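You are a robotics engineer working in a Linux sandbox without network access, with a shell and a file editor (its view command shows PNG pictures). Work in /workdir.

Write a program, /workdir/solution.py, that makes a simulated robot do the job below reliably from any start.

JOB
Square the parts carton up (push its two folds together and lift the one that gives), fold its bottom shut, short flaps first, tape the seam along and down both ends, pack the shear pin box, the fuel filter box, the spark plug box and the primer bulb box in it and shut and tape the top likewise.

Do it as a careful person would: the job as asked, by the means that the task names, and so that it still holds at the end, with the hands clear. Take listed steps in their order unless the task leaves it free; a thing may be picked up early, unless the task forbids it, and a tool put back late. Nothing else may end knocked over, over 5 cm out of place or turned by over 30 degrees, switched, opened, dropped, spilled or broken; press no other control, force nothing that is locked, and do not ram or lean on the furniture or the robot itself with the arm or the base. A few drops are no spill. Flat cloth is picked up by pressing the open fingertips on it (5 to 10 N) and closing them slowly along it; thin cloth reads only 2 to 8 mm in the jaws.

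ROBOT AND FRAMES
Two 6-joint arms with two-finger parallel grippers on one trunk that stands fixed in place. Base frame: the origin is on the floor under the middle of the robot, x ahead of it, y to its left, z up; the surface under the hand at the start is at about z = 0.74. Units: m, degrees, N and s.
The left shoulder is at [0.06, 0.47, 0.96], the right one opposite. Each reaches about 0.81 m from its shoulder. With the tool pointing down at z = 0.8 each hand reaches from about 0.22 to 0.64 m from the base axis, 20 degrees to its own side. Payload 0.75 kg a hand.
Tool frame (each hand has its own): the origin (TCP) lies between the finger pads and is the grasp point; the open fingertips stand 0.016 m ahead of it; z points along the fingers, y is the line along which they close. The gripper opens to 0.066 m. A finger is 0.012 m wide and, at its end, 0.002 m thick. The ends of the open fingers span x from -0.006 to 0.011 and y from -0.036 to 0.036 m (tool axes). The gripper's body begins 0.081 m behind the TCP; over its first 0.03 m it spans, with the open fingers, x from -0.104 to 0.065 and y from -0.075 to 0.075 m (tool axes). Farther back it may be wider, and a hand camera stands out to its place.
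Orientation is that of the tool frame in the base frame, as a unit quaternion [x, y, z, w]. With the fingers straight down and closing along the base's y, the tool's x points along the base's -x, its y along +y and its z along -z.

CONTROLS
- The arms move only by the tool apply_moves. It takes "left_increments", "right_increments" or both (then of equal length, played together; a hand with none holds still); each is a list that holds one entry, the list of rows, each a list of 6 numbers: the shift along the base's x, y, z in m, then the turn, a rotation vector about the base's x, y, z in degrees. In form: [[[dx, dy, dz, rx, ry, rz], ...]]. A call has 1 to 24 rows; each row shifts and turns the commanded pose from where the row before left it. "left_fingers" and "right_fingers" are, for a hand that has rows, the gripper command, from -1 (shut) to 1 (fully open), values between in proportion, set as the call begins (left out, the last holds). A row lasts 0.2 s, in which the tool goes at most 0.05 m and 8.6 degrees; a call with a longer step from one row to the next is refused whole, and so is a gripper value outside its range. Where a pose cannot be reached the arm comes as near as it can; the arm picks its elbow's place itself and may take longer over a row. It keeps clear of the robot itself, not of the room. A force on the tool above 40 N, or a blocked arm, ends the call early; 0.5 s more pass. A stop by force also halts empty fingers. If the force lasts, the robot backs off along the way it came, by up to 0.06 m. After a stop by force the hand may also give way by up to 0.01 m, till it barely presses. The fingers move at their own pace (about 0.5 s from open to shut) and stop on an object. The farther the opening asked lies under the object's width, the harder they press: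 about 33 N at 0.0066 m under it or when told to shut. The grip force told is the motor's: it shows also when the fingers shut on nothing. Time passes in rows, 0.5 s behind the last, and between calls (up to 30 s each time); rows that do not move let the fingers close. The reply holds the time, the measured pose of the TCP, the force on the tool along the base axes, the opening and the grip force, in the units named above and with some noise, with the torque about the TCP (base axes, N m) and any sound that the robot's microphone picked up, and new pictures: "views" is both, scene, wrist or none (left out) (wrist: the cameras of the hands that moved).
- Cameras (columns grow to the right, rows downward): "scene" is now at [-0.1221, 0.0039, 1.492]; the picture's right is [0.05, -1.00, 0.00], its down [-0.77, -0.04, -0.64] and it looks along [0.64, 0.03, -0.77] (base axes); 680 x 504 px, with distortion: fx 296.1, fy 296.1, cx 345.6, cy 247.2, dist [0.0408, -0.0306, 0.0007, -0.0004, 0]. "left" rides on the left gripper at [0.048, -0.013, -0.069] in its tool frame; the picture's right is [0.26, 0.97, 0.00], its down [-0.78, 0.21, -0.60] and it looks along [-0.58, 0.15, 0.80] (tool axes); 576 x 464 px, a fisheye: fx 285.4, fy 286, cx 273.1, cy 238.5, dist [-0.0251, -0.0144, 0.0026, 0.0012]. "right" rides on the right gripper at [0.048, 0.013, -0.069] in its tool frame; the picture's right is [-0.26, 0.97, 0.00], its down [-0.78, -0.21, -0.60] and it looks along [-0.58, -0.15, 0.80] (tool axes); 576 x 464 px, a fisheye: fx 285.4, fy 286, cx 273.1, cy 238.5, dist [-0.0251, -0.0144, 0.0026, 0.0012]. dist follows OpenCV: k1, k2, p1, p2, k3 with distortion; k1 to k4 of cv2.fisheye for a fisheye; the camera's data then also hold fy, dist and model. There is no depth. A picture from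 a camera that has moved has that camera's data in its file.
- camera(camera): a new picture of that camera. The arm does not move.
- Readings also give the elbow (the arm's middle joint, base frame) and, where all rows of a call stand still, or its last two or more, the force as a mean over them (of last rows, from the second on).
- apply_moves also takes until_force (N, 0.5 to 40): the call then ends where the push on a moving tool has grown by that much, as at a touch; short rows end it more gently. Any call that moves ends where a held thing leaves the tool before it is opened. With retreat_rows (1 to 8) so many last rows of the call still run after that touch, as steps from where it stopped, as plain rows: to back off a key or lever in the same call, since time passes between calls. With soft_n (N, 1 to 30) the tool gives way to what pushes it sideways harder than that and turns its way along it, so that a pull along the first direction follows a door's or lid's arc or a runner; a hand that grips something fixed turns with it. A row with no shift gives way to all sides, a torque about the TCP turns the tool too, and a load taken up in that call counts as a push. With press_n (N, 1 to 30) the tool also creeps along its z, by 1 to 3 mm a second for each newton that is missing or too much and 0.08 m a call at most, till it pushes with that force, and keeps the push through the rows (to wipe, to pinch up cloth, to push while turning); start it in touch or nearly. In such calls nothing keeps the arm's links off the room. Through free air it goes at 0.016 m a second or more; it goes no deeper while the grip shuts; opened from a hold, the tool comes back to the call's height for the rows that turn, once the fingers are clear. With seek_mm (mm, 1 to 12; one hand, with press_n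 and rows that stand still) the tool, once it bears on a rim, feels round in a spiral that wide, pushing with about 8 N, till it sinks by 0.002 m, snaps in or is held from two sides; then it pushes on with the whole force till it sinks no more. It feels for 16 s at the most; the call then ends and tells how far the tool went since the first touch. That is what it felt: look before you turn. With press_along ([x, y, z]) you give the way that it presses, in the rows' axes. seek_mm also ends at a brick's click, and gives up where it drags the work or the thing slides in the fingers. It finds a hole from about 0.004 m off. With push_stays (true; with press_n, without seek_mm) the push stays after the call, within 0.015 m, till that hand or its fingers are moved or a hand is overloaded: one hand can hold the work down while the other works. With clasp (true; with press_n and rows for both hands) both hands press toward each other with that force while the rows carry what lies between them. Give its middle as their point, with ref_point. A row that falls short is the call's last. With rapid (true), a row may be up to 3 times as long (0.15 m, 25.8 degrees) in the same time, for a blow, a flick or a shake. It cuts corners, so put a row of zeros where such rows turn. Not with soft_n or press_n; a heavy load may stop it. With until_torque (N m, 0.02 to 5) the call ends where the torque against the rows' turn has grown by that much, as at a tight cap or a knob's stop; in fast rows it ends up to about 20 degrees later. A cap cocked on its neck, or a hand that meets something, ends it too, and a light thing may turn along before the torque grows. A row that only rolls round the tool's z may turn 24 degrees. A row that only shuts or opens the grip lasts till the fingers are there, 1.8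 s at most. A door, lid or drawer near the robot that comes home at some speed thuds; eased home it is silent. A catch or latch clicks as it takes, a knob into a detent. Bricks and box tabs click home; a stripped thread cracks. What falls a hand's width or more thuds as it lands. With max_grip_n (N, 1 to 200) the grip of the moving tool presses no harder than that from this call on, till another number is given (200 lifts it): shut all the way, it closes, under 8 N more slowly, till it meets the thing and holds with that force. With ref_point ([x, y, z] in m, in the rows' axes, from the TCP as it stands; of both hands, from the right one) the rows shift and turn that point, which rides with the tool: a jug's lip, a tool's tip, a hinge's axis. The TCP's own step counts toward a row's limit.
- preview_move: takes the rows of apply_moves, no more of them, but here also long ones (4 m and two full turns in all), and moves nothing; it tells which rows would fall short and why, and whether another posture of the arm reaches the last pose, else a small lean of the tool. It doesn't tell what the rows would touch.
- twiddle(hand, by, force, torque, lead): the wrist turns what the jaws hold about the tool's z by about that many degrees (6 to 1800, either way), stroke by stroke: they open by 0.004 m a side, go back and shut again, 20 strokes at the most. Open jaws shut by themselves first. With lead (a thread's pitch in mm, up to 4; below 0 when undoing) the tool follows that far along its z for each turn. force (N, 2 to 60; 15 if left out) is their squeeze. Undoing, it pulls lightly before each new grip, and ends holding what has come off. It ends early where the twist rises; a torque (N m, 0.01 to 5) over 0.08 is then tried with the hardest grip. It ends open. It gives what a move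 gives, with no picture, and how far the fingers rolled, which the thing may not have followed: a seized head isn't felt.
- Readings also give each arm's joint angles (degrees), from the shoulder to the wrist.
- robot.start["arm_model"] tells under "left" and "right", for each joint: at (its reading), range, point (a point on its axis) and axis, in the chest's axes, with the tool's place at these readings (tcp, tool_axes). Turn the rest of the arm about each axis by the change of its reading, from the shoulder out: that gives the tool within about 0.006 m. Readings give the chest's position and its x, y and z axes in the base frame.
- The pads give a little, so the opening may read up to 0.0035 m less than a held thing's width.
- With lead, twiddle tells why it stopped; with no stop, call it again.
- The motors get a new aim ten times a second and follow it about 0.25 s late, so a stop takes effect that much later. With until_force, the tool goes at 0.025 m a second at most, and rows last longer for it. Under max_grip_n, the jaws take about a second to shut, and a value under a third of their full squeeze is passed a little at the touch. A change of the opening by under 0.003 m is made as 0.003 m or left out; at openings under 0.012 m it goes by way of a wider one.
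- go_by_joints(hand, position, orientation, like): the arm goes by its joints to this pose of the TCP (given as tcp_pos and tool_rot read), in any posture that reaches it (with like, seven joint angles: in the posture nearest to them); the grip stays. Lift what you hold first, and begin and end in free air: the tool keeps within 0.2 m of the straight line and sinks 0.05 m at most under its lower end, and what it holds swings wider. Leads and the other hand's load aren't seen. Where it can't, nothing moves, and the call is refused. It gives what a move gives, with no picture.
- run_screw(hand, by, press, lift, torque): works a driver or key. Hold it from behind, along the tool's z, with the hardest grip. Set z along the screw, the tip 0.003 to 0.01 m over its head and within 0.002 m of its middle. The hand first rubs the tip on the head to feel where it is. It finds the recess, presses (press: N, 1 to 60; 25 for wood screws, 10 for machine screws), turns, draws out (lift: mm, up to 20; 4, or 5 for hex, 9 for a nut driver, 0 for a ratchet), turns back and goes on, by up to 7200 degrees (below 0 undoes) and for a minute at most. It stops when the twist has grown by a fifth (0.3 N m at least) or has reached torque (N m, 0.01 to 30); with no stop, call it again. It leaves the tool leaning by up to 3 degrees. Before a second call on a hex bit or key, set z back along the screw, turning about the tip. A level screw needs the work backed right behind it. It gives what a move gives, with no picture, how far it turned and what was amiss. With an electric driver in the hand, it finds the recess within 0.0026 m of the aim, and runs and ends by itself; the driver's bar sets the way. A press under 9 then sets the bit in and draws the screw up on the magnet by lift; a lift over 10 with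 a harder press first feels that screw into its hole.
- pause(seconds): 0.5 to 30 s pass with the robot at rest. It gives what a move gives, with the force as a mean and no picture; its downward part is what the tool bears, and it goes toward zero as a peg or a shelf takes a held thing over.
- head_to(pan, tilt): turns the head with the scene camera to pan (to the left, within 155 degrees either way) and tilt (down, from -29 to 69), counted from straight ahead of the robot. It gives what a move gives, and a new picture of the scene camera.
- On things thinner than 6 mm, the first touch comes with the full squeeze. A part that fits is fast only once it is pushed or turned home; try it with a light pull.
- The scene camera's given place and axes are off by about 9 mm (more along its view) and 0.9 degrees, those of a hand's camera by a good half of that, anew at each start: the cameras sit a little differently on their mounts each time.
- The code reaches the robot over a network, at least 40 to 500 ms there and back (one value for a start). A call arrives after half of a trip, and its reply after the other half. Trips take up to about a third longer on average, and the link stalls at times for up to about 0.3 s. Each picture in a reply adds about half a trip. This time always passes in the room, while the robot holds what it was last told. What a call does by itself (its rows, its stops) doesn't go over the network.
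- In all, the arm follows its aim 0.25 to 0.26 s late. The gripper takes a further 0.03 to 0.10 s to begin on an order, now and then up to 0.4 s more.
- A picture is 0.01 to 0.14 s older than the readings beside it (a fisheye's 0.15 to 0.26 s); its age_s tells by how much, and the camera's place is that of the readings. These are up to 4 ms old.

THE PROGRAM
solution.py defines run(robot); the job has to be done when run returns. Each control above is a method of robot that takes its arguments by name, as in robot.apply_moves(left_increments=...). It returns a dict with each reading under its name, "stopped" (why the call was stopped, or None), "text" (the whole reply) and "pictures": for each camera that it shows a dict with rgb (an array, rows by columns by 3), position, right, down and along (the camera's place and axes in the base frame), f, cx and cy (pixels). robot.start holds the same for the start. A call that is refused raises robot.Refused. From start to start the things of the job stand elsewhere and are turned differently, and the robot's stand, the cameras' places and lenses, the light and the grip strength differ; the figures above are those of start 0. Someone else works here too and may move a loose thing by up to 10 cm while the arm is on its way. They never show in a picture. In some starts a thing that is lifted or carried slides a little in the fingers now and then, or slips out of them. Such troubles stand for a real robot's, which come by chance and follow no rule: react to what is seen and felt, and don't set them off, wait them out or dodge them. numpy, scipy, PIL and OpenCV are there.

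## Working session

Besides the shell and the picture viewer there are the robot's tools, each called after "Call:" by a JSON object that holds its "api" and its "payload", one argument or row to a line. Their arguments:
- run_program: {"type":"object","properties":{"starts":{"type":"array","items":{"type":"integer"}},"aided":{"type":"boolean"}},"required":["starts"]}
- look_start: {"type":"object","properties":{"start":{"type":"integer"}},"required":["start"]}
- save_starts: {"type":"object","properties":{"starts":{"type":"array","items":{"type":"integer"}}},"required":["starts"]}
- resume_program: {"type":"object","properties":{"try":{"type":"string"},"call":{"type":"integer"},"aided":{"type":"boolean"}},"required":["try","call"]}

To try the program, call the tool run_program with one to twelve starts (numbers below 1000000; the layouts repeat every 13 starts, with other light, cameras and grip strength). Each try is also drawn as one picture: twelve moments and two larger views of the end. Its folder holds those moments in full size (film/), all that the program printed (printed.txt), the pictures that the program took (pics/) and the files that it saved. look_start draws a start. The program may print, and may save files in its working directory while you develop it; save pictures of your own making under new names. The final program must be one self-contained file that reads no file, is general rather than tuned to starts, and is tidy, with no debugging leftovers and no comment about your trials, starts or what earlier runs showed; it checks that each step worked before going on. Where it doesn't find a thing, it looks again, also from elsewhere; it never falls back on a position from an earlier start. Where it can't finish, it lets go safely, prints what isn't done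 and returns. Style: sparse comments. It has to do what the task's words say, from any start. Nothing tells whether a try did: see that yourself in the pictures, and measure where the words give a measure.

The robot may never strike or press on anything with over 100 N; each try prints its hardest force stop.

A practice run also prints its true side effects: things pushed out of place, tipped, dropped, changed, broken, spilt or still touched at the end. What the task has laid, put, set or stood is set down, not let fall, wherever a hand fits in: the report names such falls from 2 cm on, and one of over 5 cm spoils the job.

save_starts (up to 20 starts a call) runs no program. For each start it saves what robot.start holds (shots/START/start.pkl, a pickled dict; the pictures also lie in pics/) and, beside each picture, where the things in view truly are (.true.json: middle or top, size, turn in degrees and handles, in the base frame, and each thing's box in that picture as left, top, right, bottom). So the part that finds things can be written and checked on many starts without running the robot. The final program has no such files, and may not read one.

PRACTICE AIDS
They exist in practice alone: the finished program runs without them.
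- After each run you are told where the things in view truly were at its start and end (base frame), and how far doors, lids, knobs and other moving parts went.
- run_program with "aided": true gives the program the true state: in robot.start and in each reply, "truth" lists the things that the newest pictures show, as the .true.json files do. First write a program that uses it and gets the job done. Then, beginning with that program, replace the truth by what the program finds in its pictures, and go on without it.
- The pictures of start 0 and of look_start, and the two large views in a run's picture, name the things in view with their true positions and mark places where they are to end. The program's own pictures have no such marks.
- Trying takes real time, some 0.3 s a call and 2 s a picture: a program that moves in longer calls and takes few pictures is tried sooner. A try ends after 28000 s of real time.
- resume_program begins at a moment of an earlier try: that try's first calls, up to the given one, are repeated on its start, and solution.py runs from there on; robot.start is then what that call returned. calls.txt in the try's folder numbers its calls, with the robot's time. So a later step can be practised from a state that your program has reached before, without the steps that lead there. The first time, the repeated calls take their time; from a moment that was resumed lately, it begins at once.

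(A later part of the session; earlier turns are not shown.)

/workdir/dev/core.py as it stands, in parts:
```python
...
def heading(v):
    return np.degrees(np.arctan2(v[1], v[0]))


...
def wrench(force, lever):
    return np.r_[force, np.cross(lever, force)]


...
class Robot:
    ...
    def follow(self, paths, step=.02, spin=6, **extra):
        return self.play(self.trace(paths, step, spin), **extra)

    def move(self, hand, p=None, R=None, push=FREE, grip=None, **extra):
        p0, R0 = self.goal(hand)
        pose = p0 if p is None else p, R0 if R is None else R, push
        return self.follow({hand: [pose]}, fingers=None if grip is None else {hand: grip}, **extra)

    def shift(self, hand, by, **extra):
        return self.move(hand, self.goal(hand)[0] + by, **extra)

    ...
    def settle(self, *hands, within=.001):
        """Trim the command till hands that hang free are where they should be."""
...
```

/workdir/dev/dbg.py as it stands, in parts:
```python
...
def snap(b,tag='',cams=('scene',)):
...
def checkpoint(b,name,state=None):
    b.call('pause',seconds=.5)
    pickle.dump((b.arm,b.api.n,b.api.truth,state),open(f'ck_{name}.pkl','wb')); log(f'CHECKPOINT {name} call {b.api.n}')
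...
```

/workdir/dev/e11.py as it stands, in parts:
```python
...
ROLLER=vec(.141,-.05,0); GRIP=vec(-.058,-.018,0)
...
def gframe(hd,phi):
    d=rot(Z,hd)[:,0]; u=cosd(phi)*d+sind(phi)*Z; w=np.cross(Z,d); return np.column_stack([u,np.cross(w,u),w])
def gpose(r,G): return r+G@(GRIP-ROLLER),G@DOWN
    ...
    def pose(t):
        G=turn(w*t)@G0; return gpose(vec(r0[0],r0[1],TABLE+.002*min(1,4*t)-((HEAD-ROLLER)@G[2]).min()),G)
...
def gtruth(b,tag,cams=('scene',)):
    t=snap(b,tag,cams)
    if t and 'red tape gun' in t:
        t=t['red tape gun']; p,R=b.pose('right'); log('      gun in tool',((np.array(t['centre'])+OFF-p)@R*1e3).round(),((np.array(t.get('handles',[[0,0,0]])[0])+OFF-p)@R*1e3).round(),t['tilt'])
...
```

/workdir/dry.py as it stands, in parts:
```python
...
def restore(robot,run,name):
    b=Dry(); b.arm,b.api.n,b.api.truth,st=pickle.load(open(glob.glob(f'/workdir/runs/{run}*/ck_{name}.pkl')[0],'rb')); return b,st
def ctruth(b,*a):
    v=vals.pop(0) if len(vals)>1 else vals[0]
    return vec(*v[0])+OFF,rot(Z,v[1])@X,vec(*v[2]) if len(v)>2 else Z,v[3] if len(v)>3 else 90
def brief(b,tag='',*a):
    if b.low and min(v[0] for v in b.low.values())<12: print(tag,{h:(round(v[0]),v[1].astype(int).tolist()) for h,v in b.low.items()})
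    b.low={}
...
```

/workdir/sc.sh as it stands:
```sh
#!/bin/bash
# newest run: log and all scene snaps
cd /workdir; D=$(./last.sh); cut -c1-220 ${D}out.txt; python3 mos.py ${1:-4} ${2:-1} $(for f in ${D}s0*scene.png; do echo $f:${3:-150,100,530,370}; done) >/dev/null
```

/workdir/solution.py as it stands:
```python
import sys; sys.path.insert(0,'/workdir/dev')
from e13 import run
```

```bash
cd /workdir; cat dev/e4.py dev/e6.py dev/e8.py dev/e9.py dev/e10.py dev/e12.py; cat runs/036*/out.txt | cut -c1-220; cat runs/035*/out.txt | cut -c1-220
```

```text
from dbg import *
import dbg
OFF=vec(.0055,-.005,.0045)
def carry(b,h,name,to):
    for k in range(3):
        t=b.api.truth[name]; c=np.array(t['centre'])+OFF; hd=-SIDE[h]*30; hd=hd+wrap(t['yaw']-hd,180)
        R=aim(hd); jgo(b,h,c+Z*.1,R,fingers={h:1}); b.move(h,c+Z*.04); b.settle(h); b.look(h); log(name,t['centre'],b.api.truth[name]['centre'],b.api.truth[name]['yaw'])
        if norm(np.array(b.api.truth[name]['centre'])+OFF-c)<.003: break
    b.move(h,vec(c[0],c[1],.766)); brief(b,'at',[h])
    b.move(h,grip=-1,max_grip_n=12,hold=14); brief(b,'grip',[h]); b.shift(h,Z*.06)
    b.move(h,vec(*to,.82)); b.move(h,vec(*to,.767)); b.move(h,grip=1,hold=3,max_grip_n=200); b.shift(h,Z*.12)
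def run(robot):
    b,_=restore(robot,'009','cal')
    carry(b,'right','shear pin box',(.55,-.25)); carry(b,'left','spark plug box',(.5,.32))
    checkpoint(b,'clear')
    c=vec(.347,-.041,.74)+OFF; RL,RR=aim(-90,45),aim(90,30)
    tcp=lambda tip,R: tip-R@vec(-.006,0,.016)
    l=c+Y*.17+Z*(.012*sind(45)+.002); r=c-Y*.17+Z*(.012*sind(30)+.002)
    b.swing({'left':inverse('left',tcp(l,RL)+vec(0,.02,.08),RL),'right':inverse('right',tcp(r,RR)+vec(0,-.02,.08),RR)})
    b.follow({'left':[(tcp(l,RL)+vec(0,.012,.005),RL)],'right':[(tcp(r,RR)+vec(0,-.012,.005),RR)]}); b.settle(*HANDS); brief(b,'above')
    b.follow({'left':[(tcp(l,RL)+vec(0,.004,.0),RL)],'right':[(tcp(r,RR)+vec(0,-.004,.0),RR)]},step=.005); brief(b,'down')
    b.follow({'left':[(tcp(l,RL)+vec(0,-.008,.0),RL)],'right':[(tcp(r,RR)+vec(0,.008,.0),RR)]},step=.005); brief(b,'push'); snap(b,'push',('scene','left','right'))
    for a in (6,12,20,30,45,60,75,90):
        p=r+Y*(.14*(1-cosd(a))+.008)+Z*(.14*(sind(a)-sind(2))-.01*a/90)
        b.move('right',tcp(p,RR),step=.005); brief(b,f'a{a}'); snap(b,f'a{a}')
    checkpoint(b,'sq')
    b.shift('right',vec(0,-.03,0),step=.005); snap(b,'rel1'); b.shift('right',vec(0,-.06,0),step=.005); snap(b,'rel2'); b.call('pause',seconds=10); snap(b,'rel3')
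from dbg import *
import dbg
dbg.SHOWN[:]=[]
EDGE=vec(-.006,0,.016)
def at(tip,R,pt=EDGE): return tip-R@pt,R
def square(b,c,e):
    hd=heading(e); RL,RR=aim(hd,45),aim(hd+180,30)
    A=c-.17*e; l=A+Z*(.012*sind(45)+.0025); r=c+.17*e+Z*(.012*sind(30)+.002); B=A+.2*e+Z*.004
    two=lambda gap,up:{'left':[at(l-gap*e+Z*up,RL)],'right':[at(r+gap*e+Z*up,RR)]}
    b.swing({h:inverse(h,*p[0]) for h,p in two(.02,.08).items()},fingers={h:1 for h in HANDS})
    b.follow(two(.012,.005)); b.settle(*HANDS); b.follow(two(.004,0),step=.005,hold=0); b.follow(two(-.011,0),step=.005); brief(b,'push')
    arc=lambda a,rho: at(B+rho*(cosd(a)*e+sind(a)*Z),RR)
    for aa in ((5,10,15,20),(25,30,40),(50,60,70,80,90,95)):
        b.follow({'right':[arc(a,.128) for a in aa]},step=.005); brief(b,f'a{aa[-1]}'); snap(b,f'a{aa[-1]}')
    b.follow({'left':[at(l-.03*e+Z*.02,RL),at(l-.17*e+Z*.09,RL)]},hold=0)
    b.follow({'right':[arc(a,.128) for a in range(100,166,5)]},step=.007); brief(b,'over'); snap(b,'over')
    b.follow({'right':[arc(a,.128+(165-a)*.0002) for a in range(160,85,-5)]},step=.01); b.shift('right',e*.04+Z*.02)
TIP=vec(0,0,.016)
def stand(b,h,c,n,al,to):
    s=SIDE[h]; k=np.cross(Z,-n)   # turning about k lifts n
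    def pose(t,bend,depth=.047,drop=0,up=0):
        Q=rot(k,90*t); m=c+(to-c)*t; m[2]=TABLE+.119*sind(90*t)+.074*cosd(90*t)+up
        B=Q@rot(k,bend); z=B@(-n*cosd(40)-s*k*sind(40)); y=B@Z
        R=frame(z,np.cross(y,z)*s)
        return m+Q@(n*.048+Z*.072-k*.07*cosd(al))+B@n*depth-Z*drop,R
    p,R=pose(0,28,drop=.018); log(p,inverse(h,p,R))
    jgo(b,h,p+n*.035+Z*.1,R,fingers={h:1}); b.move(h,p+n*.04); b.settle(h); b.move(h,p,step=.01); show(b,'at',[h])
    b.move(h,*pose(0,28),grip=-1,step=.005,hold=4); brief(b,'pinch',[h]); ctruth(b,'pinch')
    for ts in ((.1,.2,.3),(.4,.5,.6),(.7,.8,.9,1)):
        b.follow({h:[pose(t,28*(1-t),up=.003) for t in ts]},step=.012,spin=4); brief(b,'t',[h]); 
    b.move(h,*pose(1,0),step=.004); b.move(h,grip=.3,hold=4); b.shift(h,Z*.06)

def shorts(b,c,a,rim,end=150):
    """a points to the right hand's end"""
    out={'left':-a,'right':a}; R={h:aim(heading(-out[h]),18,SIDE[h]*90) for h in HANDS}
    def pose(h,ang,r=.04,off=0):
        d=-out[h]*sind(ang)+Z*cosd(ang); nrm=out[h]*cosd(ang)+Z*sind(ang)
        p=vec(c[0],c[1],rim-.004)+out[h]*.102+d*r+nrm*(.003+off)
        y=R[h][:,1]; return at(p,R[h],vec(0,.034*np.sign(y@-out[h]),.016))
    b.swing({h:inverse(h,*pose(h,0,.1,.02)) for h in HANDS},fingers={h:1 for h in HANDS})
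    b.follow({h:[pose(h,0,.045,.015)] for h in HANDS}); b.settle(*HANDS); show(b,'pre'); snap(b,'pre')
    for aa in ((0,15,30,45),(60,75),(90,100),(110,120),(135,end)):
        b.follow({h:[pose(h,x) for x in aa] for h in HANDS},step=.006); brief(b,f's{aa[-1]}'); ctruth(b,f's{aa[-1]}')
    b.follow({h:[pose(h,x) for x in (135,120,105,90)]+[pose(h,75,.04,.01)] for h in HANDS},step=.008); ctruth(b,'back')
    b.follow({h:[(b.goal(h)[0]+Z*.08+out[h]*.03,R[h])] for h in HANDS}); ctruth(b,'clear')
from e6 import *
def shear(b,c,a,al,m,to,yaw):
    top=c[2]+.048+.07
    def pose(h,c,a,al,up=0):
        m_=np.cross(Z,a)*np.sign(np.cross(Z,a0)@m); bb=a*cosd(al)+m_*sind(al); s=SIDE[h]
        p=vec(c[0],c[1],top-.012+up)+s*(.07*bb+.002*m_-.045*a)
        return p,aim(heading(s*a),40)
    a0=a
    b.shift('right',Z*.02)
    b.swing({h:inverse(h,*pose(h,c,a,al,.06)) for h in HANDS},fingers={h:.5 for h in HANDS})
    b.follow({h:[pose(h,c,a,al)] for h in HANDS}); b.settle(*HANDS)
    b.follow({h:[pose(h,c,a,al)] for h in HANDS},fingers={h:-1 for h in HANDS},hold=4); brief(b,'pinch'); ctruth(b,'pinch')
    a1=rot(Z,yaw)@X
    for x in (np.linspace(al,110,5),(120,130,140),(146,153),(140,125,110,100,90)):
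        b.follow({h:[pose(h,to,a1,v) for v in x] for h in HANDS},step=.01); brief(b,f'al{x[-1]}'); ctruth(b,f'al{x[-1]:.0f}')
    b.follow({h:[pose(h,to,a1,90)] for h in HANDS},fingers={h:.3 for h in HANDS},hold=4)
    b.follow({h:[pose(h,to,a1,90,.06)] for h in HANDS})
def run(robot):
    b,_=restore(robot,'024','upright')
    c,a,n,al=ctruth(b,'up')
    shear(b,c,a,al,X,vec(.39,0,0),-90)
    c,a,n,al=ctruth(b,'sheared'); checkpoint(b,'square')
    shorts(b,c,a,c[2]+.048); checkpoint(b,'shorts')
from e6 import *
T0=(vec(-.1991,.0324,-.0006),frame(-Z,-X))
def both(b,f,xs,**k): return b.follow({h:[f(h,x) for x in xs] for h in HANDS},**k)
def yaw90(b,h,c,a,to,yaw):
    top=c[2]+.048+.07; y0=heading(a); s=SIDE[h]
    def pose(t,up=0):
        a=rot(Z,y0+(yaw-y0)*t)@X; m=np.cross(Z,a); p=c+(to-c)*t
        return vec(p[0],p[1],top-.014+up)+.072*m,aim(heading(s*a),40)
    b.swing({h:inverse(h,*pose(0,.06))},fingers={h:.5})
    b.move(h,*pose(0)); b.settle(h); b.move(h,grip=-1,hold=4)
    b.follow({h:[pose(t,.012) for t in np.linspace(0,1,13)]},hold=0); b.move(h,*pose(1)); show(b,'yawed',[h])
    b.move(h,grip=.3,hold=4); b.move(h,*pose(1,.06))
def longs(b,c,a,rim):
    a=a*np.sign(a[0])
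    m=np.cross(Z,a); out={'left':m,'right':-m}; R={'left':aim(heading(-m),55),'right':aim(heading(m),45)}
    def pose(h,ang,r=.04,off=0):
        d=-out[h]*sind(ang)+Z*cosd(ang); nrm=out[h]*cosd(ang)+Z*sind(ang)
        return at(vec(c[0],c[1],rim)+out[h]*.072+d*r+nrm*(.003+off)-a*.02*SIDE[h],R[h],TIP)
    both(b,lambda h,x:(b.goal(h)[0]+out[h]*.08,b.goal(h)[1]),[0],hold=0)
    b.swing({h:inverse(h,*pose(h,0,.06,.05)) for h in HANDS},fingers={h:1 for h in HANDS})
    both(b,lambda h,x:pose(h,0,.045,.012),[0]); b.settle(*HANDS); snap(b,'pre')
    for aa in ((0,15,30,45),(60,75),(90,),(100,)):
        both(b,pose,aa,step=.006); brief(b,f'l{aa[-1]}'); snap(b,f'l{aa[-1]}')
    both(b,pose,(90,75,60,45,30,15),step=.008); snap(b,'back')
    both(b,pose,(30,45,60,75,90,97),step=.008)
    p=vec(c[0],c[1],rim+.004)-a*.04
    b.follow({'left':[at(p+m*.025+Z*.006,R['left'],TIP),at(p-m*.012+Z*.006,R['left'],TIP),at(p-m*.012-Z*.006,R['left'],TIP)]},step=.006); brief(b,'across'); snap(b,'across')
    b.follow({'right':[pose('right',90,.04,.03),pose('right',0,.1,.1)]}); brief(b,'held'); snap(b,'held',('scene','left'))
def getgun(b,c,yaw):
    h='right'; G=rot(Z,yaw); p=c+G@vec(-.058,-.018,0); R=aim(yaw)
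    jgo(b,h,p+Z*.12,R,fingers={h:1}); b.move(h,p+Z*.03); b.settle(h); b.move(h,p,step=.01); b.move(h,grip=-1,hold=4); brief(b,'grip',[h]); b.shift(h,Z*.2)
def run(robot):
    b,_=restore(robot,'026','shorts')
    c,a,n,al=ctruth(b,'c')
    b.shift('left',Y*.1); yaw90(b,'right',c,a,vec(.37,-.06,0),-180)
    c,a,n,al=ctruth(b,'c'); checkpoint(b,'yawed')
    longs(b,c,a,c[2]+.048); c,a,n,al=ctruth(b,'c'); checkpoint(b,'held')
    getgun(b,vec(.445,-.406,.769)+OFF,10)
    jgo(b,'right',*gunpose(T0,vec(.53,-.2,.98),180,-90)); show(b); snap(b,'gun',('scene','right')); checkpoint(b,'gun',(c,a))
from e9 import *
def shorts2(b,c,a,rim,end=167,fresh=True):
    out={'left':-a,'right':a}; R={h:aim(heading(-out[h]),15,SIDE[h]*90) for h in HANDS}
    def pose(h,ang,r=.042,off=0):
        d=-out[h]*sind(ang)+Z*cosd(ang); nrm=out[h]*cosd(ang)+Z*sind(ang)
        p=vec(c[0],c[1],rim-.004)+out[h]*.102+d*r+nrm*(.003+off)
        y=R[h][:,1]; return at(p,R[h],vec(0,.034*np.sign(y@-out[h]),.016))
    if fresh:
        b.swing({h:inverse(h,*pose(h,0,.1,.02)) for h in HANDS},fingers={h:1 for h in HANDS})
        both(b,lambda h,x:pose(h,0,.045,.015),[0]); b.settle(*HANDS); both(b,pose,(0,15,30,45,60),step=.008,hold=0)
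    else: both(b,lambda h,x:pose(h,60,off=.01),[0]); b.settle(*HANDS)
    both(b,pose,(75,90,105,120,135,145,155,end),step=.008); brief(b,f's{end}'); snap(b,f's{end}')
    both(b,pose,(150,135,120,105,90,70),step=.008,hold=0)
    b.follow({h:[(b.goal(h)[0]+Z*.08+out[h]*.03,R[h])] for h in HANDS})
def run(robot):
    b,_=restore(robot,'026','shorts')
    c,a,n,al=ctruth(b,'c'); shorts2(b,c,a,c[2]+.048,fresh=False)
    c,a,n,al=ctruth(b,'c')
    b.shift('left',Y*.1); yaw90(b,'right',c,a,vec(.37,-.06,0),-180)
    c,a,n,al=ctruth(b,'c'); checkpoint(b,'yawed')
    longs(b,c,a,c[2]+.048); c,a,n,al=ctruth(b,'c'); checkpoint(b,'held')
    getgun(b,vec(.445,-.406,.769)+OFF,10)
    jgo(b,'right',*gunpose(T0,vec(.53,-.2,.98),180,-90)); show(b); snap(b,'gun',('scene','right')); checkpoint(b,'gun',(c,a))
from e11 import *
def run(robot):
    b,_=restore(robot,'030','held'); h='right'
    c,a,n,al=ctruth(b,'c'); a=a*np.sign(a[0]); hd=heading(-a); top=vec(c[0],c[1],c[2]+.050)
    raise_gun(b,vec(.445,-.406,.769)+OFF,10)
    P=lambda s,z,phi: gpose(top+a*s+Z*z,gframe(hd,phi)); L=.104+.0125
    b.move(h,*P(L+.015,.03,-105)); checkpoint(b,'gun',(top,a)); b.move(h,*P(L+.015,-.05,-100)); b.settle(h); show(b,'down',[h]); gtruth(b,'down')
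    for s,z,phi in ((L,-.05,-100),(L-.01,-.05,-100),(L-.025,-.05,-100),(L-.025,-.025,-100),(L-.02,.003,-100),(L-.025,.008,-100),(.075,.004,-90),(.05,.004,-85)):
        b.move(h,*P(s,z,phi),step=.006); p,R=b.pose(h); r=p+R@DOWN.T@(ROLLER-GRIP)-top; log('roller',(vec(r@a,r@np.cross(Z,a),r[2])*1e3).round()); brief(b,f'{s:.3f} {z}'); gtruth(b,f's{s*1e3:.0f}z{z*1e3:.0f}')
    checkpoint(b,'top',(top,a))
[219] press l [336 -64 929] e[0 2 2] F[ 0  1 14] w66 | r [ 490  -61 1135] e[ 3  2 -9] F[-1 -1 -4] w22
  !! call 224 heard: rip
[224] land roller [108.   2. -43.] l [336 -64 929] e[0 2 2] F[ 0  0 14] w66 | r [ 485  -60 1072] e[-5  2 -3] F[ 8  2 -5] w22
   [225] land bbf=90 bw=92 fbf=87 lbf=90 lw=88 rbf=90 rw=88
      carton [371 -60 859] a [-1.   -0.03  0.  ] n [0. 0. 1.] al 87.8
  !! call 226 heard: rip, rip
[226] up roller [ 69. -11.  -7.] l [336 -64 929] e[0 2 2] F[ 0  1 14] w66 | r [ 451  -68 1108] e[ 10  -4 -19] F[ 9  3 -4] w24
   [227] up bbf=90 bw=92 fbf=87 lbf=90 lw=88 rbf=90 rw=88
      carton [371 -60 859] a [-1.   -0.03  0.  ] n [0. 0. 1.] al 87.8
[228] aside l [334  -6 929] e[-1  0  2] F[ 4 -5 16] w66 | r [ 444  -64 1108] e[  3   0 -19] F[ 3  2 -6] w22
  !! call 229 heard: snap
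[230] top roller [-102.   -5.    2.] l [333  -6 929] e[-2  0  2] F[ 1 -3 18] w66 | r [ 220  -71 1110] e[  3   0 -10] F[4 2 0] w23
   [231] top bbf=90 btf=-3 bw=93 fbf=73 lbf=90 lw=87 rbf=90 rw=87
      carton [308  32 859] a [-1.  0.  0.] n [0. 0. 1.] al 87.2
[232] corner roller [-100.   -4.    8.] l [333  -5 929] e[-2  1  2] F[ 1 -3 18] w66 | r [ 150  -74 1078] e[ 8 -1  1] F[ 1  0 -5] w22
   [233] corner bbf=90 btf=-3 bw=93 fbf=73 lbf=90 lw=87 rbf=90 rw=87
      carton [308  32 859] a [-1.  0.  0.] n [0.   0.01 1.  ] al 87.2
[234] down roller [-92.   5. -25.] l [333  -5 929] e[-2  1  2] F[ 1 -2 17] w66 | r [ 133  -72 1021] e[ 5  1 15] F[-3  1  1] w24
   [235] down bbf=90 btf=-3 bw=93 fbf=73 lbf=90 lw=87 rbf=90 rw=87
      carton [308  32 859] a [-1.  0.  0.] n [0.   0.01 1.  ] al 87.2
[236] cut roller [-84.   9. -18.] l [333  -5 929] e[-2  1  2] F[ 1 -2 16] w66 | r [ 191  -73 1069] e[ 3 -2 27] F[-6 -4 11] w24
   [237] cut bbf=90 btf=-4 bw=93 fbf=73 lbf=90 lw=87 rbf=90 rw=87
      carton [308  32 858] a [-1. -0.  0.] n [0.   0.01 1.  ] al 87.2
[238] off roller [-143.   -1.   25.] l [333  -5 929] e[-2  1  2] F[ 0 -2 18] w66 | r [ 180  -71 1133] e[ 0  1 -5] F[ 1 -1 -7] w23
   [239] off bbf=90 btf=-3 bw=93 fbf=73 lbf=90 lw=87 rbf=90 rw=87
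      carton [308  32 859] a [-1.  0.  0.] n [0.   0.01 1.  ] al 87.2
   [243] end bbf=53 bw=93 fbf=50 lbf=90 lw=87 rbf=90 rw=87
CHECKPOINT taped call 244
   [247] far bbf=53 btf=-1 bw=93 fbf=50 ftf=2 lbf=90 lw=87
  !! call 241 heard: snap, rip
   [243] aside bbf=88 bw=92 fbf=87 ftf=1 lbf=90 lw=88 rbf=90 rw=88
  !! call 244 heard: rip
[244] 0.020 0.0 -88 roller [23.  1. 10.] l [335  -6 930] e[ 2 -3 12] F[-1  0  5] w66 | r [ 433  -67 1121] e[ 1 -3 10] F[-2 -1 -1] w22
   [245] s20z0p-88 bbf=88 bw=92 fbf=87 ftf=1 lbf=90 lw=88 rbf=90 rw=88
  !! call 246 heard: rip, rip
[246] -0.030 0.0 -92 roller [-28.   1.   9.] l [335  -6 930] e[ 2 -3 12] F[0 0 2] w66 | r [ 368  -68 1123] e[ 0 -1  9] F[ 1  2 -1] w22
   [247] s-30z0p-92 bbf=88 bw=92 fbf=87 ftf=1 lbf=90 lw=88 rbf=90 rw=88
  !! call 248 heard: rip, rip
[248] -0.080 0.0 -105 roller [-76.   1.   9.] l [335  -6 930] e[ 2 -3 12] F[0 0 4] w66 | r [ 273  -71 1122] e[ 1 -1  8] F[ 3  2 -1] w22
   [249] s-80z0p-105 bbf=88 bw=92 fbf=87 ftf=2 lbf=90 lw=88 rbf=90 rw=88
  !! call 250 heard: rip
[250] -0.104 0.002 -120 roller [-103.    1.    8.] l [335  -6 930] e[ 2 -3 12] F[0 1 3] w66 | r [ 197  -72 1109] e[ 0 -1  6] F[ 1  0 -3] w22
   [251] s-104z2p-120 bbf=88 bw=92 fbf=87 ftf=2 lbf=90 lw=88 rbf=90 rw=88
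[252] -0.108 -0.005 -130 roller [-111.   -0.   -3.] l [335  -6 930] e[ 2 -3 12] F[0 0 4] w66 | r [ 161  -74 1085] e[ 0 -1  4] F[ 0  2 -4] w22
   [253] s-108z-5p-130 bbf=88 bw=92 fbf=87 ftf=2 lbf=90 lw=88 rbf=90 rw=88
[254] -0.101 -0.025 -135 roller [-107.   -1.  -25.] l [335  -6 930] e[ 1 -3 11] F[0 0 4] w66 | r [ 153  -74 1055] e[-1 -1  3] F[-1  1 -2] w22
   [255] s-102z-25p-135 bbf=88 bw=92 fbf=87 ftf=1 lbf=90 lw=88 rbf=90 rw=88
[256] -0.101 -0.05 -135 roller [-106.   -2.  -50.] l [335  -6 930] e[ 1 -3 11] F[0 1 4] w66 | r [ 152  -74 1029] e[-1 -2  2] F[-1  0 -6] w22
   [257] s-102z-50p-135 bbf=88 bw=92 fbf=87 ftf=1 lbf=90 lw=88 rbf=90 rw=88
  !! call 258 heard: snap
[258] -0.101 -0.05 -125 roller [-104.   -2.  -51.] l [335  -6 930] e[ 2 -3 12] F[0 0 4] w66 | r [ 183  -73 1045] e[ 0 -2  0] F[-2 -2 -8] w22
   [259] s-102z-50p-125 bbf=88 bw=92 fbf=87 lbf=90 lw=88 rbf=90 rw=88
[260] -0.101 -0.05 -115 roller [-105.   -3.  -50.] l [335  -6 930] e[ 2 -3 11] F[0 1 4] w66 | r [ 215  -73 1058] e[-1 -2  1] F[-4 -3 -5] w22
   [261] s-102z-50p-115 bbf=88 bw=92 fbf=87 lbf=90 lw=88 rbf=90 rw=88
[262] -0.101 -0.05 -105 roller [-106.   -2.  -48.] l [335  -6 930] e[ 2 -3 11] F[0 1 4] w66 | r [ 248  -72 1066] e[-2 -3  2] F[-3 -2 -3] w22
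   [263] s-102z-50p-105 bbf=88 bw=92 fbf=87 lbf=90 lw=88 rbf=90 rw=88
[264] -0.136 -0.05 -105 roller [-137.   -1.  -49.] l [335  -6 930] e[ 2 -3 11] F[0 2 5] w66 | r [ 216  -72 1065] e[ 0 -1  1] F[ 1  2 -5] w22
   [265] s-136z-50p-105 bbf=88 bw=92 fbf=87 lbf=90 lw=88 rbf=90 rw=88
[266] -0.136 0.03 -105 roller [-140.   -2.   27.] l [335  -6 930] e[ 2 -3 11] F[-1  0  4] w66 | r [ 215  -71 1141] e[-1  0 -3] F[ 0  1 -8] w22
   [267] s-136z30p-105 bbf=88 bw=92 fbf=87 lbf=90 lw=88 rbf=90 rw=88
   [271] end bbf=88 bw=92 fbf=87 lbf=90 lw=88 rbf=90 rw=88
CHECKPOINT taped call 272
```

View /workdir/start0/pics/000_scene.png

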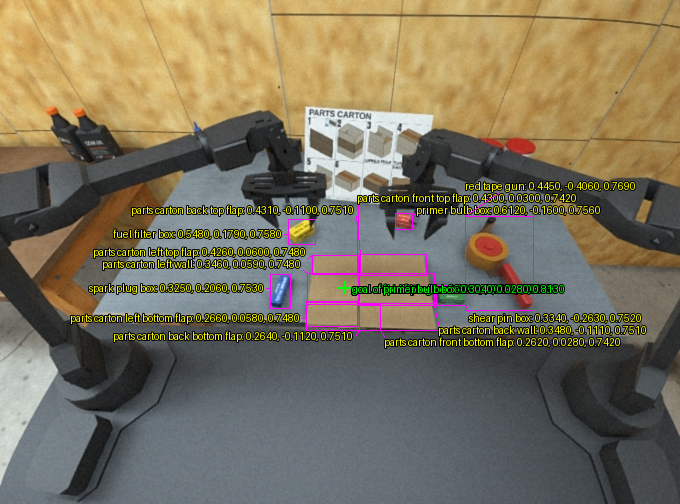

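```bash
cd /workdir; cut -c1-200 runs/034*/out.txt | grep -v "bbf="; ls runs/036*/ runs/036*/pics | head -50; cat mos.py last.sh
```

```text
      carton [371 -61 859] a [-1.   -0.03  0.  ] n [0. 0. 1.] al 87.8
[212] grip r [ 395 -438  773] e[-1  1  0] F[0 1 0] w22
[214] stood r [ 508 -434  937] e[-2  1 -3] F[-2  1 -3] w22
      gun in tool [-57.  23.   1.] [36.  6. -1.] 90
CHECKPOINT gun call 218
[222] down t=372.4
   r p=[ 0.505 -0.062  1.063] e=[ 0.2  0.1 -1.9] er=[-0.1  0.3 -0. ] F=[ 2  2 -7] w=0.0216 q=[25 34 77 99 69 57]
      gun in tool [-53.  20.  -1.] [40.  3. -2.] 90
roller [116.   0. -52.]
[224] 0.116 -0.05 l [336 -65 930] e[ 1 -2 11] F[0 0 4] w66 | r [ 490  -62 1063] e[ 0  1 -2] F[ 4  4 -4] w22
      gun in tool [-53.  19.   0.] [41.  3. -2.] 90
roller [115.  -3. -52.]
[226] 0.106 -0.05 l [336 -65 930] e[ 1 -2 11] F[ 0 -1  4] w66 | r [ 484  -65 1062] e[ 4 -2 -3] F[12  3 -5] w22
      gun in tool [-53.  20.  -1.] [40.  2. -2.] 90
  !! call 228 heard: rip
roller [109.  -5. -49.]
[228] 0.091 -0.05 l [334 -66 930] e[-1 -3 11] F[-2  0  4] w66 | r [ 472  -68 1066] e[ 7 -5  1] F[13  3 -4] w22
      gun in tool [-53.  21.  -0.] [40.  2. -2.] 91
  !! call 230 heard: rip
roller [107.  -5. -25.]
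[230] 0.091 -0.025 l [333 -67 930] e[-2 -4 12] F[-2  0  6] w66 | r [ 471  -67 1089] e[ 6 -4 -1] F[ 8  2 -5] w22
      gun in tool [-53.  21.  -1.] [41.  2. -2.] 90
  !! call 232 heard: rip
roller [102.  -3.   1.]
[232] 0.096 0.003 l [333 -67 930] e[-2 -4 12] F[-2  0  5] w66 | r [ 473  -65 1116] e[ 4 -2 -2] F[-1 -3 -6] w22
      gun in tool [-52.  22.  -0.] [41.  3. -2.] 90
roller [95. -1. 10.]
[234] 0.091 0.008 l [333 -67 930] e[-2 -4 12] F[-1  0  4] w66 | r [ 466  -64 1125] e[ 1 -1  2] F[ 0  1 -4] w22
      gun in tool [-53.  21.  -1.] [41.  2. -2.] 91
roller [75.  1. 11.]
[236] 0.075 0.004 l [333 -66 930] e[-2 -3 11] F[-1 -1  4] w66 | r [ 482  -63 1124] e[-2  0  7] F[ 3  2 -2] w22
      gun in tool [-52.  21.  -0.] [41.  3. -2.] 91
roller [52.  1. 10.]
[238] 0.050 0.004 l [335 -66 930] e[ 0 -3 11] F[-1  2  3] w66 | r [ 477  -64 1119] e[ 1 -1  6] F[ 4  2 -2] w22
      gun in tool [-52.  20.  -1.] [41.  2. -2.] 91
CHECKPOINT top call 240
runs/036_start0/:
calls.txt
ck_taped.pkl
film
film.png
out.txt
pics
printed.txt
s0225_land_scene.png
s0227_up_scene.png
s0231_top_scene.png
s0233_corner_scene.png
s0235_down_scene.png
s0237_cut_scene.png
s0239_off_scene.png
s0243_end_scene.png
s0247_far_left.png
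solution.py

runs/036_start0/pics:
275_scene.json
275_scene.png
277_scene.json
277_scene.png
281_scene.json
281_scene.png
283_scene.json
283_scene.png
285_scene.json
285_scene.png
287_scene.json
287_scene.png
289_scene.json
289_scene.png
293_scene.json
293_scene.png
297_left.json
297_left.png
import sys
from PIL import Image, ImageDraw
# usage: mos.py ncols scale file[:l,t,r,b] ...
import os; os.path.exists('/workdir/tmp/m.png') and os.remove('/workdir/tmp/m.png')
nc=int(sys.argv[1]); sc=float(sys.argv[2]); ims=[]
for a in sys.argv[3:]:
    f,*c=a.split(':'); f=sorted(__import__('glob').glob(f))[-1]; m=Image.open(f).convert('RGB')
    if c: m=m.crop(tuple(map(int,c[0].split(','))))
    m=m.resize((int(m.width*sc),int(m.height*sc)),Image.LANCZOS)
    ImageDraw.Draw(m).text((2,2),f.split('/')[-1][:-4],fill=(255,255,0))
    ims.append(m)
w=max(m.width for m in ims);h=max(m.height for m in ims)
W=Image.new('RGB',(w*nc,h*((len(ims)+nc-1)//nc)))
for i,m in enumerate(ims): W.paste(m,(w*(i%nc),h*(i//nc)))
W.save('/workdir/tmp/m.png'); print(W.size)
#!/bin/bash
ls -d /workdir/runs/*/ | tail -1
```

```bash
cd /workdir; cat > dev/e14.py <<'E'
from e11 import *
def run(robot):
    b,(top,a)=restore(robot,'034','gun'); h='right'; hd=heading(-a); m=np.cross(Z,a); L=.104; r=.0125
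    b.arm[h].load=4,vec(-.08,.018,0)
    def P(s,z,phi,fs=0,fz=0):
        c=top+a*s+Z*z; p,R=gpose(c,gframe(hd,phi)); return p,R,wrench(fs*a+fz*Z,c-p)
    RL=aim(heading(-m),55)
    def H(lat,f,up=0):
        p,R=at(top-a*.04+m*lat+Z*(.004+up),RL,TIP); return p,R,wrench(-f*Z,R@TIP)
    def go(tag,*poses,**k):
        b.follow({h:list(poses)},step=.006,spin=3,**k); p,R=b.pose(h); x=p+R@DOWN.T@(ROLLER-GRIP)-top; brief(b,f'{tag} roller {(vec(x@a,x@m,x[2])*1e3).round()}'); gtruth(b,tag)
    b.move('left',*H(-.012,15)); brief(b,'press')
    b.move(h,*P(L+r+.012,-.04,-100)); b.settle(h)
    go('land',P(L+r,-.04,-100),P(L+r,-.04,-100,-5.5))
    go('up',P(L+r,-.005,-100,-5.5,1),P(L+r-.002,.008,-100,-5.5,1))
    go('over',P(L+.003,.015,-100,-4,0),P(L-.005,.014,-100,-3,-3))
    go('on',P(L-.012,r,-100,-2,-7),P(.05,r,-95,-2,-7))
    ctruth(b,'on'); checkpoint(b,'on',(top,a))
    b.follow({'left':[H(-.012,0),H(-.012,0,.008),H(.048,0,.008),H(.048,0),H(.048,18)]},step=.008); brief(b,'aside')
    go('top',P(-.05,r,-100,-2,-7),P(-L+.005,r,-115,-2,-7)); ctruth(b,'top'); checkpoint(b,'top',(top,a))
    go('corner',P(-L-.004,r-.001,-122,-1,-5),P(-L-r,.004,-130,0,-3),P(-L-r,-.008,-135,5,-2))
    go('down',P(-L-r,-.055,-140,6,-2)); ctruth(b,'down')
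    go('cut',P(-L-r,-.055,-120,6))
    go('off',P(-L-r,-.055,-120),P(-L-r-.025,-.05,-118),P(-L-r-.025,.03,-115))
    b.move(h,*gpose(vec(.33,-.3,.97),gframe(180,-100))); b.move('left',*H(.05,0,.01)); b.shift('left',vec(0,.1,.1)); ctruth(b,'end')
    checkpoint(b,'taped',(top,a))
    jgo(b,'left',vec(.52,.12,.95),aim(-110,50)); b.move('left',vec(.54,.08,.86)); snap(b,'far',('left',))
E
sed -i 's/from e[0-9a-z]* import/from e14 import/' solution.py
```

```text
(no output)
```

Call:
{"api": "resume_program", "payload": {
  "try": "034_start0",
  "call": 218,
  "aided": true
}}

```text
start 0: the program ran to its end; ended at 437 s after 38 calls; force stops 0; side effects: parcel gun is still touched; picture: runs/037_start0/film.png
truly, at the start (base frame, m): shear pin box middle [0.334, -0.263, 0.752], turned -90.0 degrees; parts carton inside top [0.304, 0.028, 0.813], turned -89.0 degrees; fuel filter box middle [0.548, 0.179, 0.758], turned 134.0 degrees; spark plug box middle [0.325, 0.206, 0.753], turned 172.0 degrees; primer bulb box middle [0.612, -0.16, 0.756], turned -104.0 degrees; parts carton back wall middle [0.348, -0.111, 0.751], turned to 178.0 degrees (shut 90.0, open 0.0); parts carton back bottom flap middle [0.264, -0.112, 0.751], turned to 0.0 degrees (shut 90.0, open 0.0); parts carton back top flap middle [0.431, -0.11, 0.751], turned to 0.0 degrees (shut 90.0, open 0.0); parts carton left wall middle [0.346, 0.059, 0.748], turned to 2.0 degrees (shut 90.0, open 0.0); parts carton left bottom flap middle [0.266, 0.058, 0.748], turned to 0.0 degrees (shut 90.0, open 0.0); parts carton front bottom flap middle [0.262, 0.028, 0.742], turned to 0.0 degrees (shut 90.0, open 0.0); parts carton front top flap middle [0.43, 0.03, 0.742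], turned to 0.0 degrees (shut 90.0, open 0.0); parts carton left top flap middle [0.426, 0.06, 0.748], turned to 0.0 degrees (shut 90.0, open 0.0); red tape gun middle [0.445, -0.406, 0.769], turned 10.0 degrees
truly, at the end (base frame, m): parts carton middle [0.277, 0.008, 0.859], turned -176.0 degrees; shear pin box middle [0.547, -0.242, 0.752], turned -90.0 degrees; parts carton inside top [0.282, -0.063, 0.901], turned -176.0 degrees; fuel filter box middle [0.548, 0.179, 0.758], turned 134.0 degrees; spark plug box middle [0.496, 0.326, 0.753], turned 172.0 degrees; primer bulb box middle [0.612, -0.16, 0.756], turned -104.0 degrees; red tape gun middle [0.357, -0.296, 1.101], turned 0.0 degrees; parts carton left wall middle [0.381, -0.057, 0.859], turned to 87.7 degrees (shut 90.0, open 0.0); parts carton left top flap middle [0.381, -0.057, 0.779], turned to 0.0 degrees (shut 90.0, open 0.0); parts carton front top flap middle [0.277, 0.008, 0.775], turned to 1.2 degrees (shut 90.0, open 0.0); parts carton front bottom flap middle [0.28, -0.027, 0.907], turned to 90.3 degrees (shut 90.0, open 0.0); leaflet middle [0.812, -0.019, 0.873], turned -96.0 degrees; parts carton back bottom flap middle [0.279, -0.1, 0.907], turned to 90.3 degrees (shut 90.0, open 0.0); parts carton back wall middle [0.281, -0.135, 0.859], turned to 92.3 degrees (shut 90.0, open 0.0); parts carton back top flap middle [0.281, -0.135, 0.775], turned to -0.1 degrees (shut 90.0, open 0.0); parts carton right bottom flap middle [0.213, -0.069, 0.903], turned to 90.0 degrees (shut 90.0, open 0.0)
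truly, parts that move: parts carton back wall turns from 90 (shut) to 0 (open) degrees: 178 at the start, 92.2 to 178 on the way, 92.3 at the end; parts carton back bottom flap turns from 90 (shut) to 0 (open) degrees: 0 at the start, 0 to 90.4 on the way, 90.3 at the end; parts carton back top flap turns from 90 (shut) to 0 (open) degrees: 0 at the start, -0.1 to 0 on the way, -0.1 at the end; parts carton left wall turns from 90 (shut) to 0 (open) degrees: 2 at the start, 2 to 87.8 on the way, 87.7 at the end; parts carton left bottom flap turns from 90 (shut) to 0 (open) degrees: 0 at the start, 0 to 90.1 on the way, 90 at the end; parts carton front bottom flap turns from 90 (shut) to 0 (open) degrees: 0 at the start, 0 to 90.3 on the way, 90.3 at the end; parts carton front top flap turns from 90 (shut) to 0 (open) degrees: 0 at the start, 0 to 1.2 on the way, 1.2 at the end; parts carton left top flap turns from 90 (shut) to 0 (open) degrees: 0 at the start, 0 to 0 on the way, 0 at the end
```

```bash
cd /workdir; ./sc.sh 4 1 | grep -v "bbf=.*bw="
```

```text
[219] press l [336 -64 929] e[0 2 2] F[ 0  1 14] w66 | r [ 490  -61 1135] e[ 3  2 -9] F[-1 -1 -4] w22
[224] land roller [112.   2. -43.] l [336 -64 929] e[0 2 2] F[ 0  0 14] w66 | r [ 487  -61 1072] e[-3  2 -3] F[10  4 -5] w22
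      gun in tool [-62.  21.   2.] [31.  2.  0.] 91
  !! call 226 heard: rip, rip
[226] up roller [106.   5.   9.] l [336 -64 929] e[0 2 2] F[ 0  1 14] w66 | r [ 483  -59 1124] e[-4  4  1] F[ 6  2 -3] w22
      gun in tool [-62.  21.   1.] [32.  3.  0.] 91
[228] over roller [103.  -0.  12.] l [336 -64 929] e[0 2 2] F[ 0  1 13] w66 | r [ 473  -64 1127] e[ 1  0 -2] F[12  4 -2] w22
      gun in tool [-62.  22.   2.] [31.  2. -0.] 90
[230] on roller [67. -6.  6.] l [336 -64 929] e[0 2 2] F[ 0  0 14] w66 | r [ 447  -67 1121] e[ 6 -3 -6] F[ 9  2 -1] w24
      gun in tool [-60.  34.   2.] [29. -2. -1.] 91
      carton [371 -60 859] a [-1.   -0.03  0.  ] n [0. 0. 1.] al 87.8
CHECKPOINT on call 233
[234] aside l [335  -5 929] e[1 1 2] F[ 5 -4 17] w66 | r [ 439  -62 1118] e[ -2   2 -10] F[ 2  2 -3] w22
  !! call 235 heard: rip, rip
  !! call 236 heard: rip, rip
[236] top roller [-105.   -1.    4.] l [334  -4 929] e[0 2 2] F[ 2 -2 18] w66 | r [ 220  -69 1112] e[-2  1 -8] F[ 1  1 -1] w25
      gun in tool [-64.  37.  -0.] [24. -1. -3.] 90
      carton [279 -64 859] a [-1.   -0.07  0.  ] n [0. 0. 1.] al 87.7
CHECKPOINT top call 239
  !! call 240 heard: rip
[240] corner roller [-102.    0.    2.] l [334  -4 929] e[-1  2  2] F[ 1  0 17] w66 | r [ 148  -71 1073] e[6 2 4] F[1 4 1] w23
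      gun in tool [-69.  30.  -2.] [22.  2. -3.] 90
  !! call 242 heard: rip
[242] down roller [-93.   2. -29.] l [334  -4 929] e[-1  2  2] F[ 1  0 18] w66 | r [ 135  -72 1020] e[6 1 9] F[2 3 2] w25
      gun in tool [-64.  40.  -2.] [23. -0. -3.] 91
      carton [279 -64 859] a [-1.   -0.07  0.  ] n [0. 0. 1.] al 87.7
  !! call 245 heard: rip
[245] cut roller [-80.   7. -17.] l [334  -4 929] e[-1  2  2] F[ 2  1 17] w66 | r [ 193  -72 1069] e[ 4 -1 22] F[-3 -2  6] w26
      gun in tool [-62.  40.  -1.] [24. -1. -3.] 93
  !! call 247 heard: rip, rip
[247] off roller [-143.   -0.   26.] l [333  -4 929] e[-1  2  2] F[ 1 -1 18] w66 | r [ 180  -70 1134] e[ 0  1 -4] F[ 0  0 -5] w22
      gun in tool [-72.  22.  -2.] [22.  4. -3.] 89
  !! call 249 heard: snap
      carton [279 -64 859] a [-1.   -0.06  0.  ] n [0. 0. 1.] al 87.7
CHECKPOINT taped call 253
```

View /workdir/tmp/m.png

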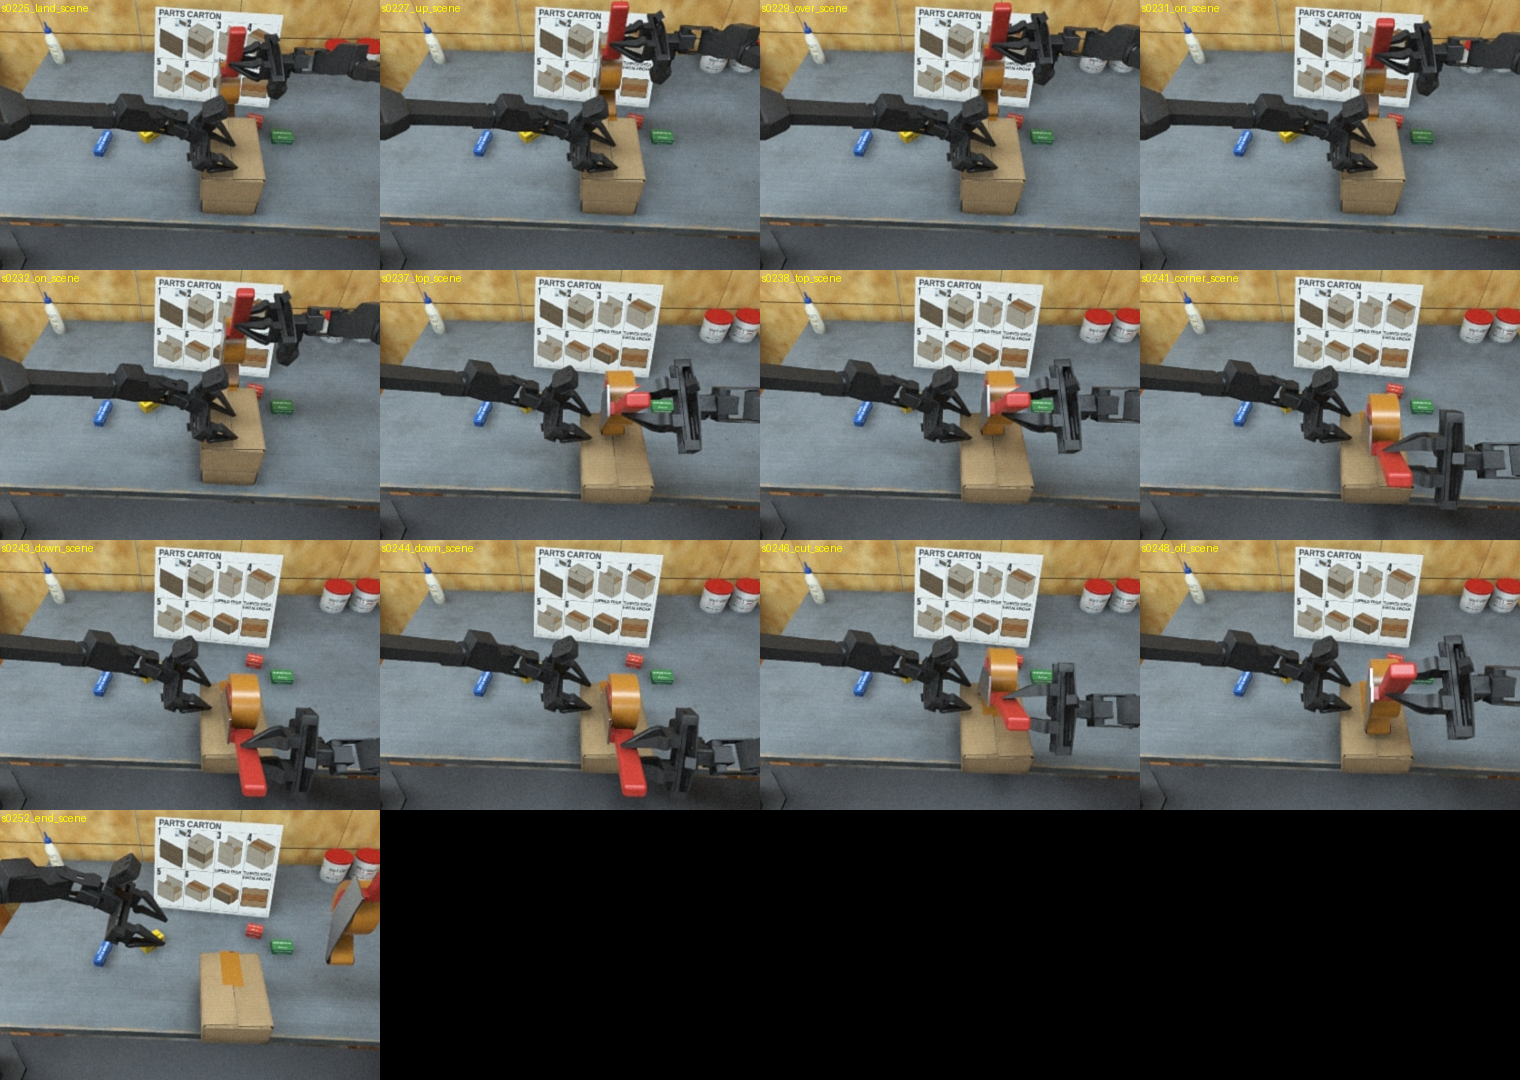

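```bash
cd /workdir
cat > dev/e14.py <<'E'
from e11 import *
def run(robot):
    b,(top,a)=restore(robot,'034','gun'); h='right'; hd=heading(-a); m=np.cross(Z,a); L=.104; r=.0125
    b.arm[h].load=4,vec(-.08,.018,0); off=vec(0,0)
    def P(s,z,phi,fs=0,fz=0):
        c=top+a*(s+off[0])+Z*(z+off[1]); p,R=gpose(c,gframe(hd,phi)); return p,R,wrench(fs*a+fz*Z,c-p)
    RL=aim(heading(-m),55)
    def H(lat,f,up=0):
        p,R=at(top-a*.04+m*lat+Z*(.004+up),RL,TIP); return p,R,wrench(-f*Z,R@TIP)
    def go(tag,*poses,**k):
        b.follow({h:list(poses)},step=.006,spin=3,**k); p,R=b.pose(h); x=p+R@DOWN.T@(ROLLER-GRIP)-top; brief(b,f'{tag} roller {(vec(x@a,x@m,x[2])*1e3).round()}'); gtruth(b,tag)
        return vec(x@a,x[2])
    b.move('left',*H(-.012,15)); brief(b,'press')
    b.move(h,*P(L+r+.012,-.035,-100)); b.settle(h)
    off[0]=go('land',P(L+r,-.035,-100),P(L+r,-.035,-100,-5.5))[0]-L-r
    go('up',P(L+r,-.035,-100,-5.5,1),P(L+r,.012,-100,-5.5,1),P(L+r-.005,.03,-100,-3,0))
    off[1]=go('over',P(L-.002,.03,-100),P(L-.002,r+.002,-100),P(L-.002,r,-100,0,-5))[1]-r
    off[1]=go('on',P(L-.002,r,-100,-1,-7),P(.05,r,-90,-2,-7))[1]-r
    ctruth(b,'on'); checkpoint(b,'on',(top,a,off))
    b.move(h,*P(.05,r,-90,0,-7))
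    b.follow({'left':[H(-.012,0),H(-.012,0,.008),H(.048,0,.008),H(.048,0),H(.048,18)]},step=.008); brief(b,'aside')
    off[1]=go('top',P(-.04,r,-88,-2,-7),P(-L+.005,r,-92,-2,-7))[1]-r; ctruth(b,'top'); checkpoint(b,'top',(top,a,off))
    go('corner',P(-L+.005,r,-110,0,-3),P(-L,r,-125,0,-3),P(-L-.7*r,.7*r,-132,2,-4),P(-L-r,0,-135,5,-2))
    go('down',P(-L-r,-.055,-140,6,-2)); ctruth(b,'down')
    go('cut',P(-L-r,-.055,-120,6))
    go('off',P(-L-r,-.055,-120),P(-L-r-.025,-.05,-118),P(-L-r-.025,.03,-115))
    b.move(h,*gpose(vec(.33,-.3,.97),gframe(180,-100))); b.move('left',*H(.05,0,.01)); b.shift('left',vec(0,.1,.1)); ctruth(b,'end')
    checkpoint(b,'taped',(top,a))
    jgo(b,'left',vec(.52,.12,.95),aim(-110,50)); b.move('left',vec(.54,.08,.86)); snap(b,'far',('left',))
E
```

```text
(no output)
```

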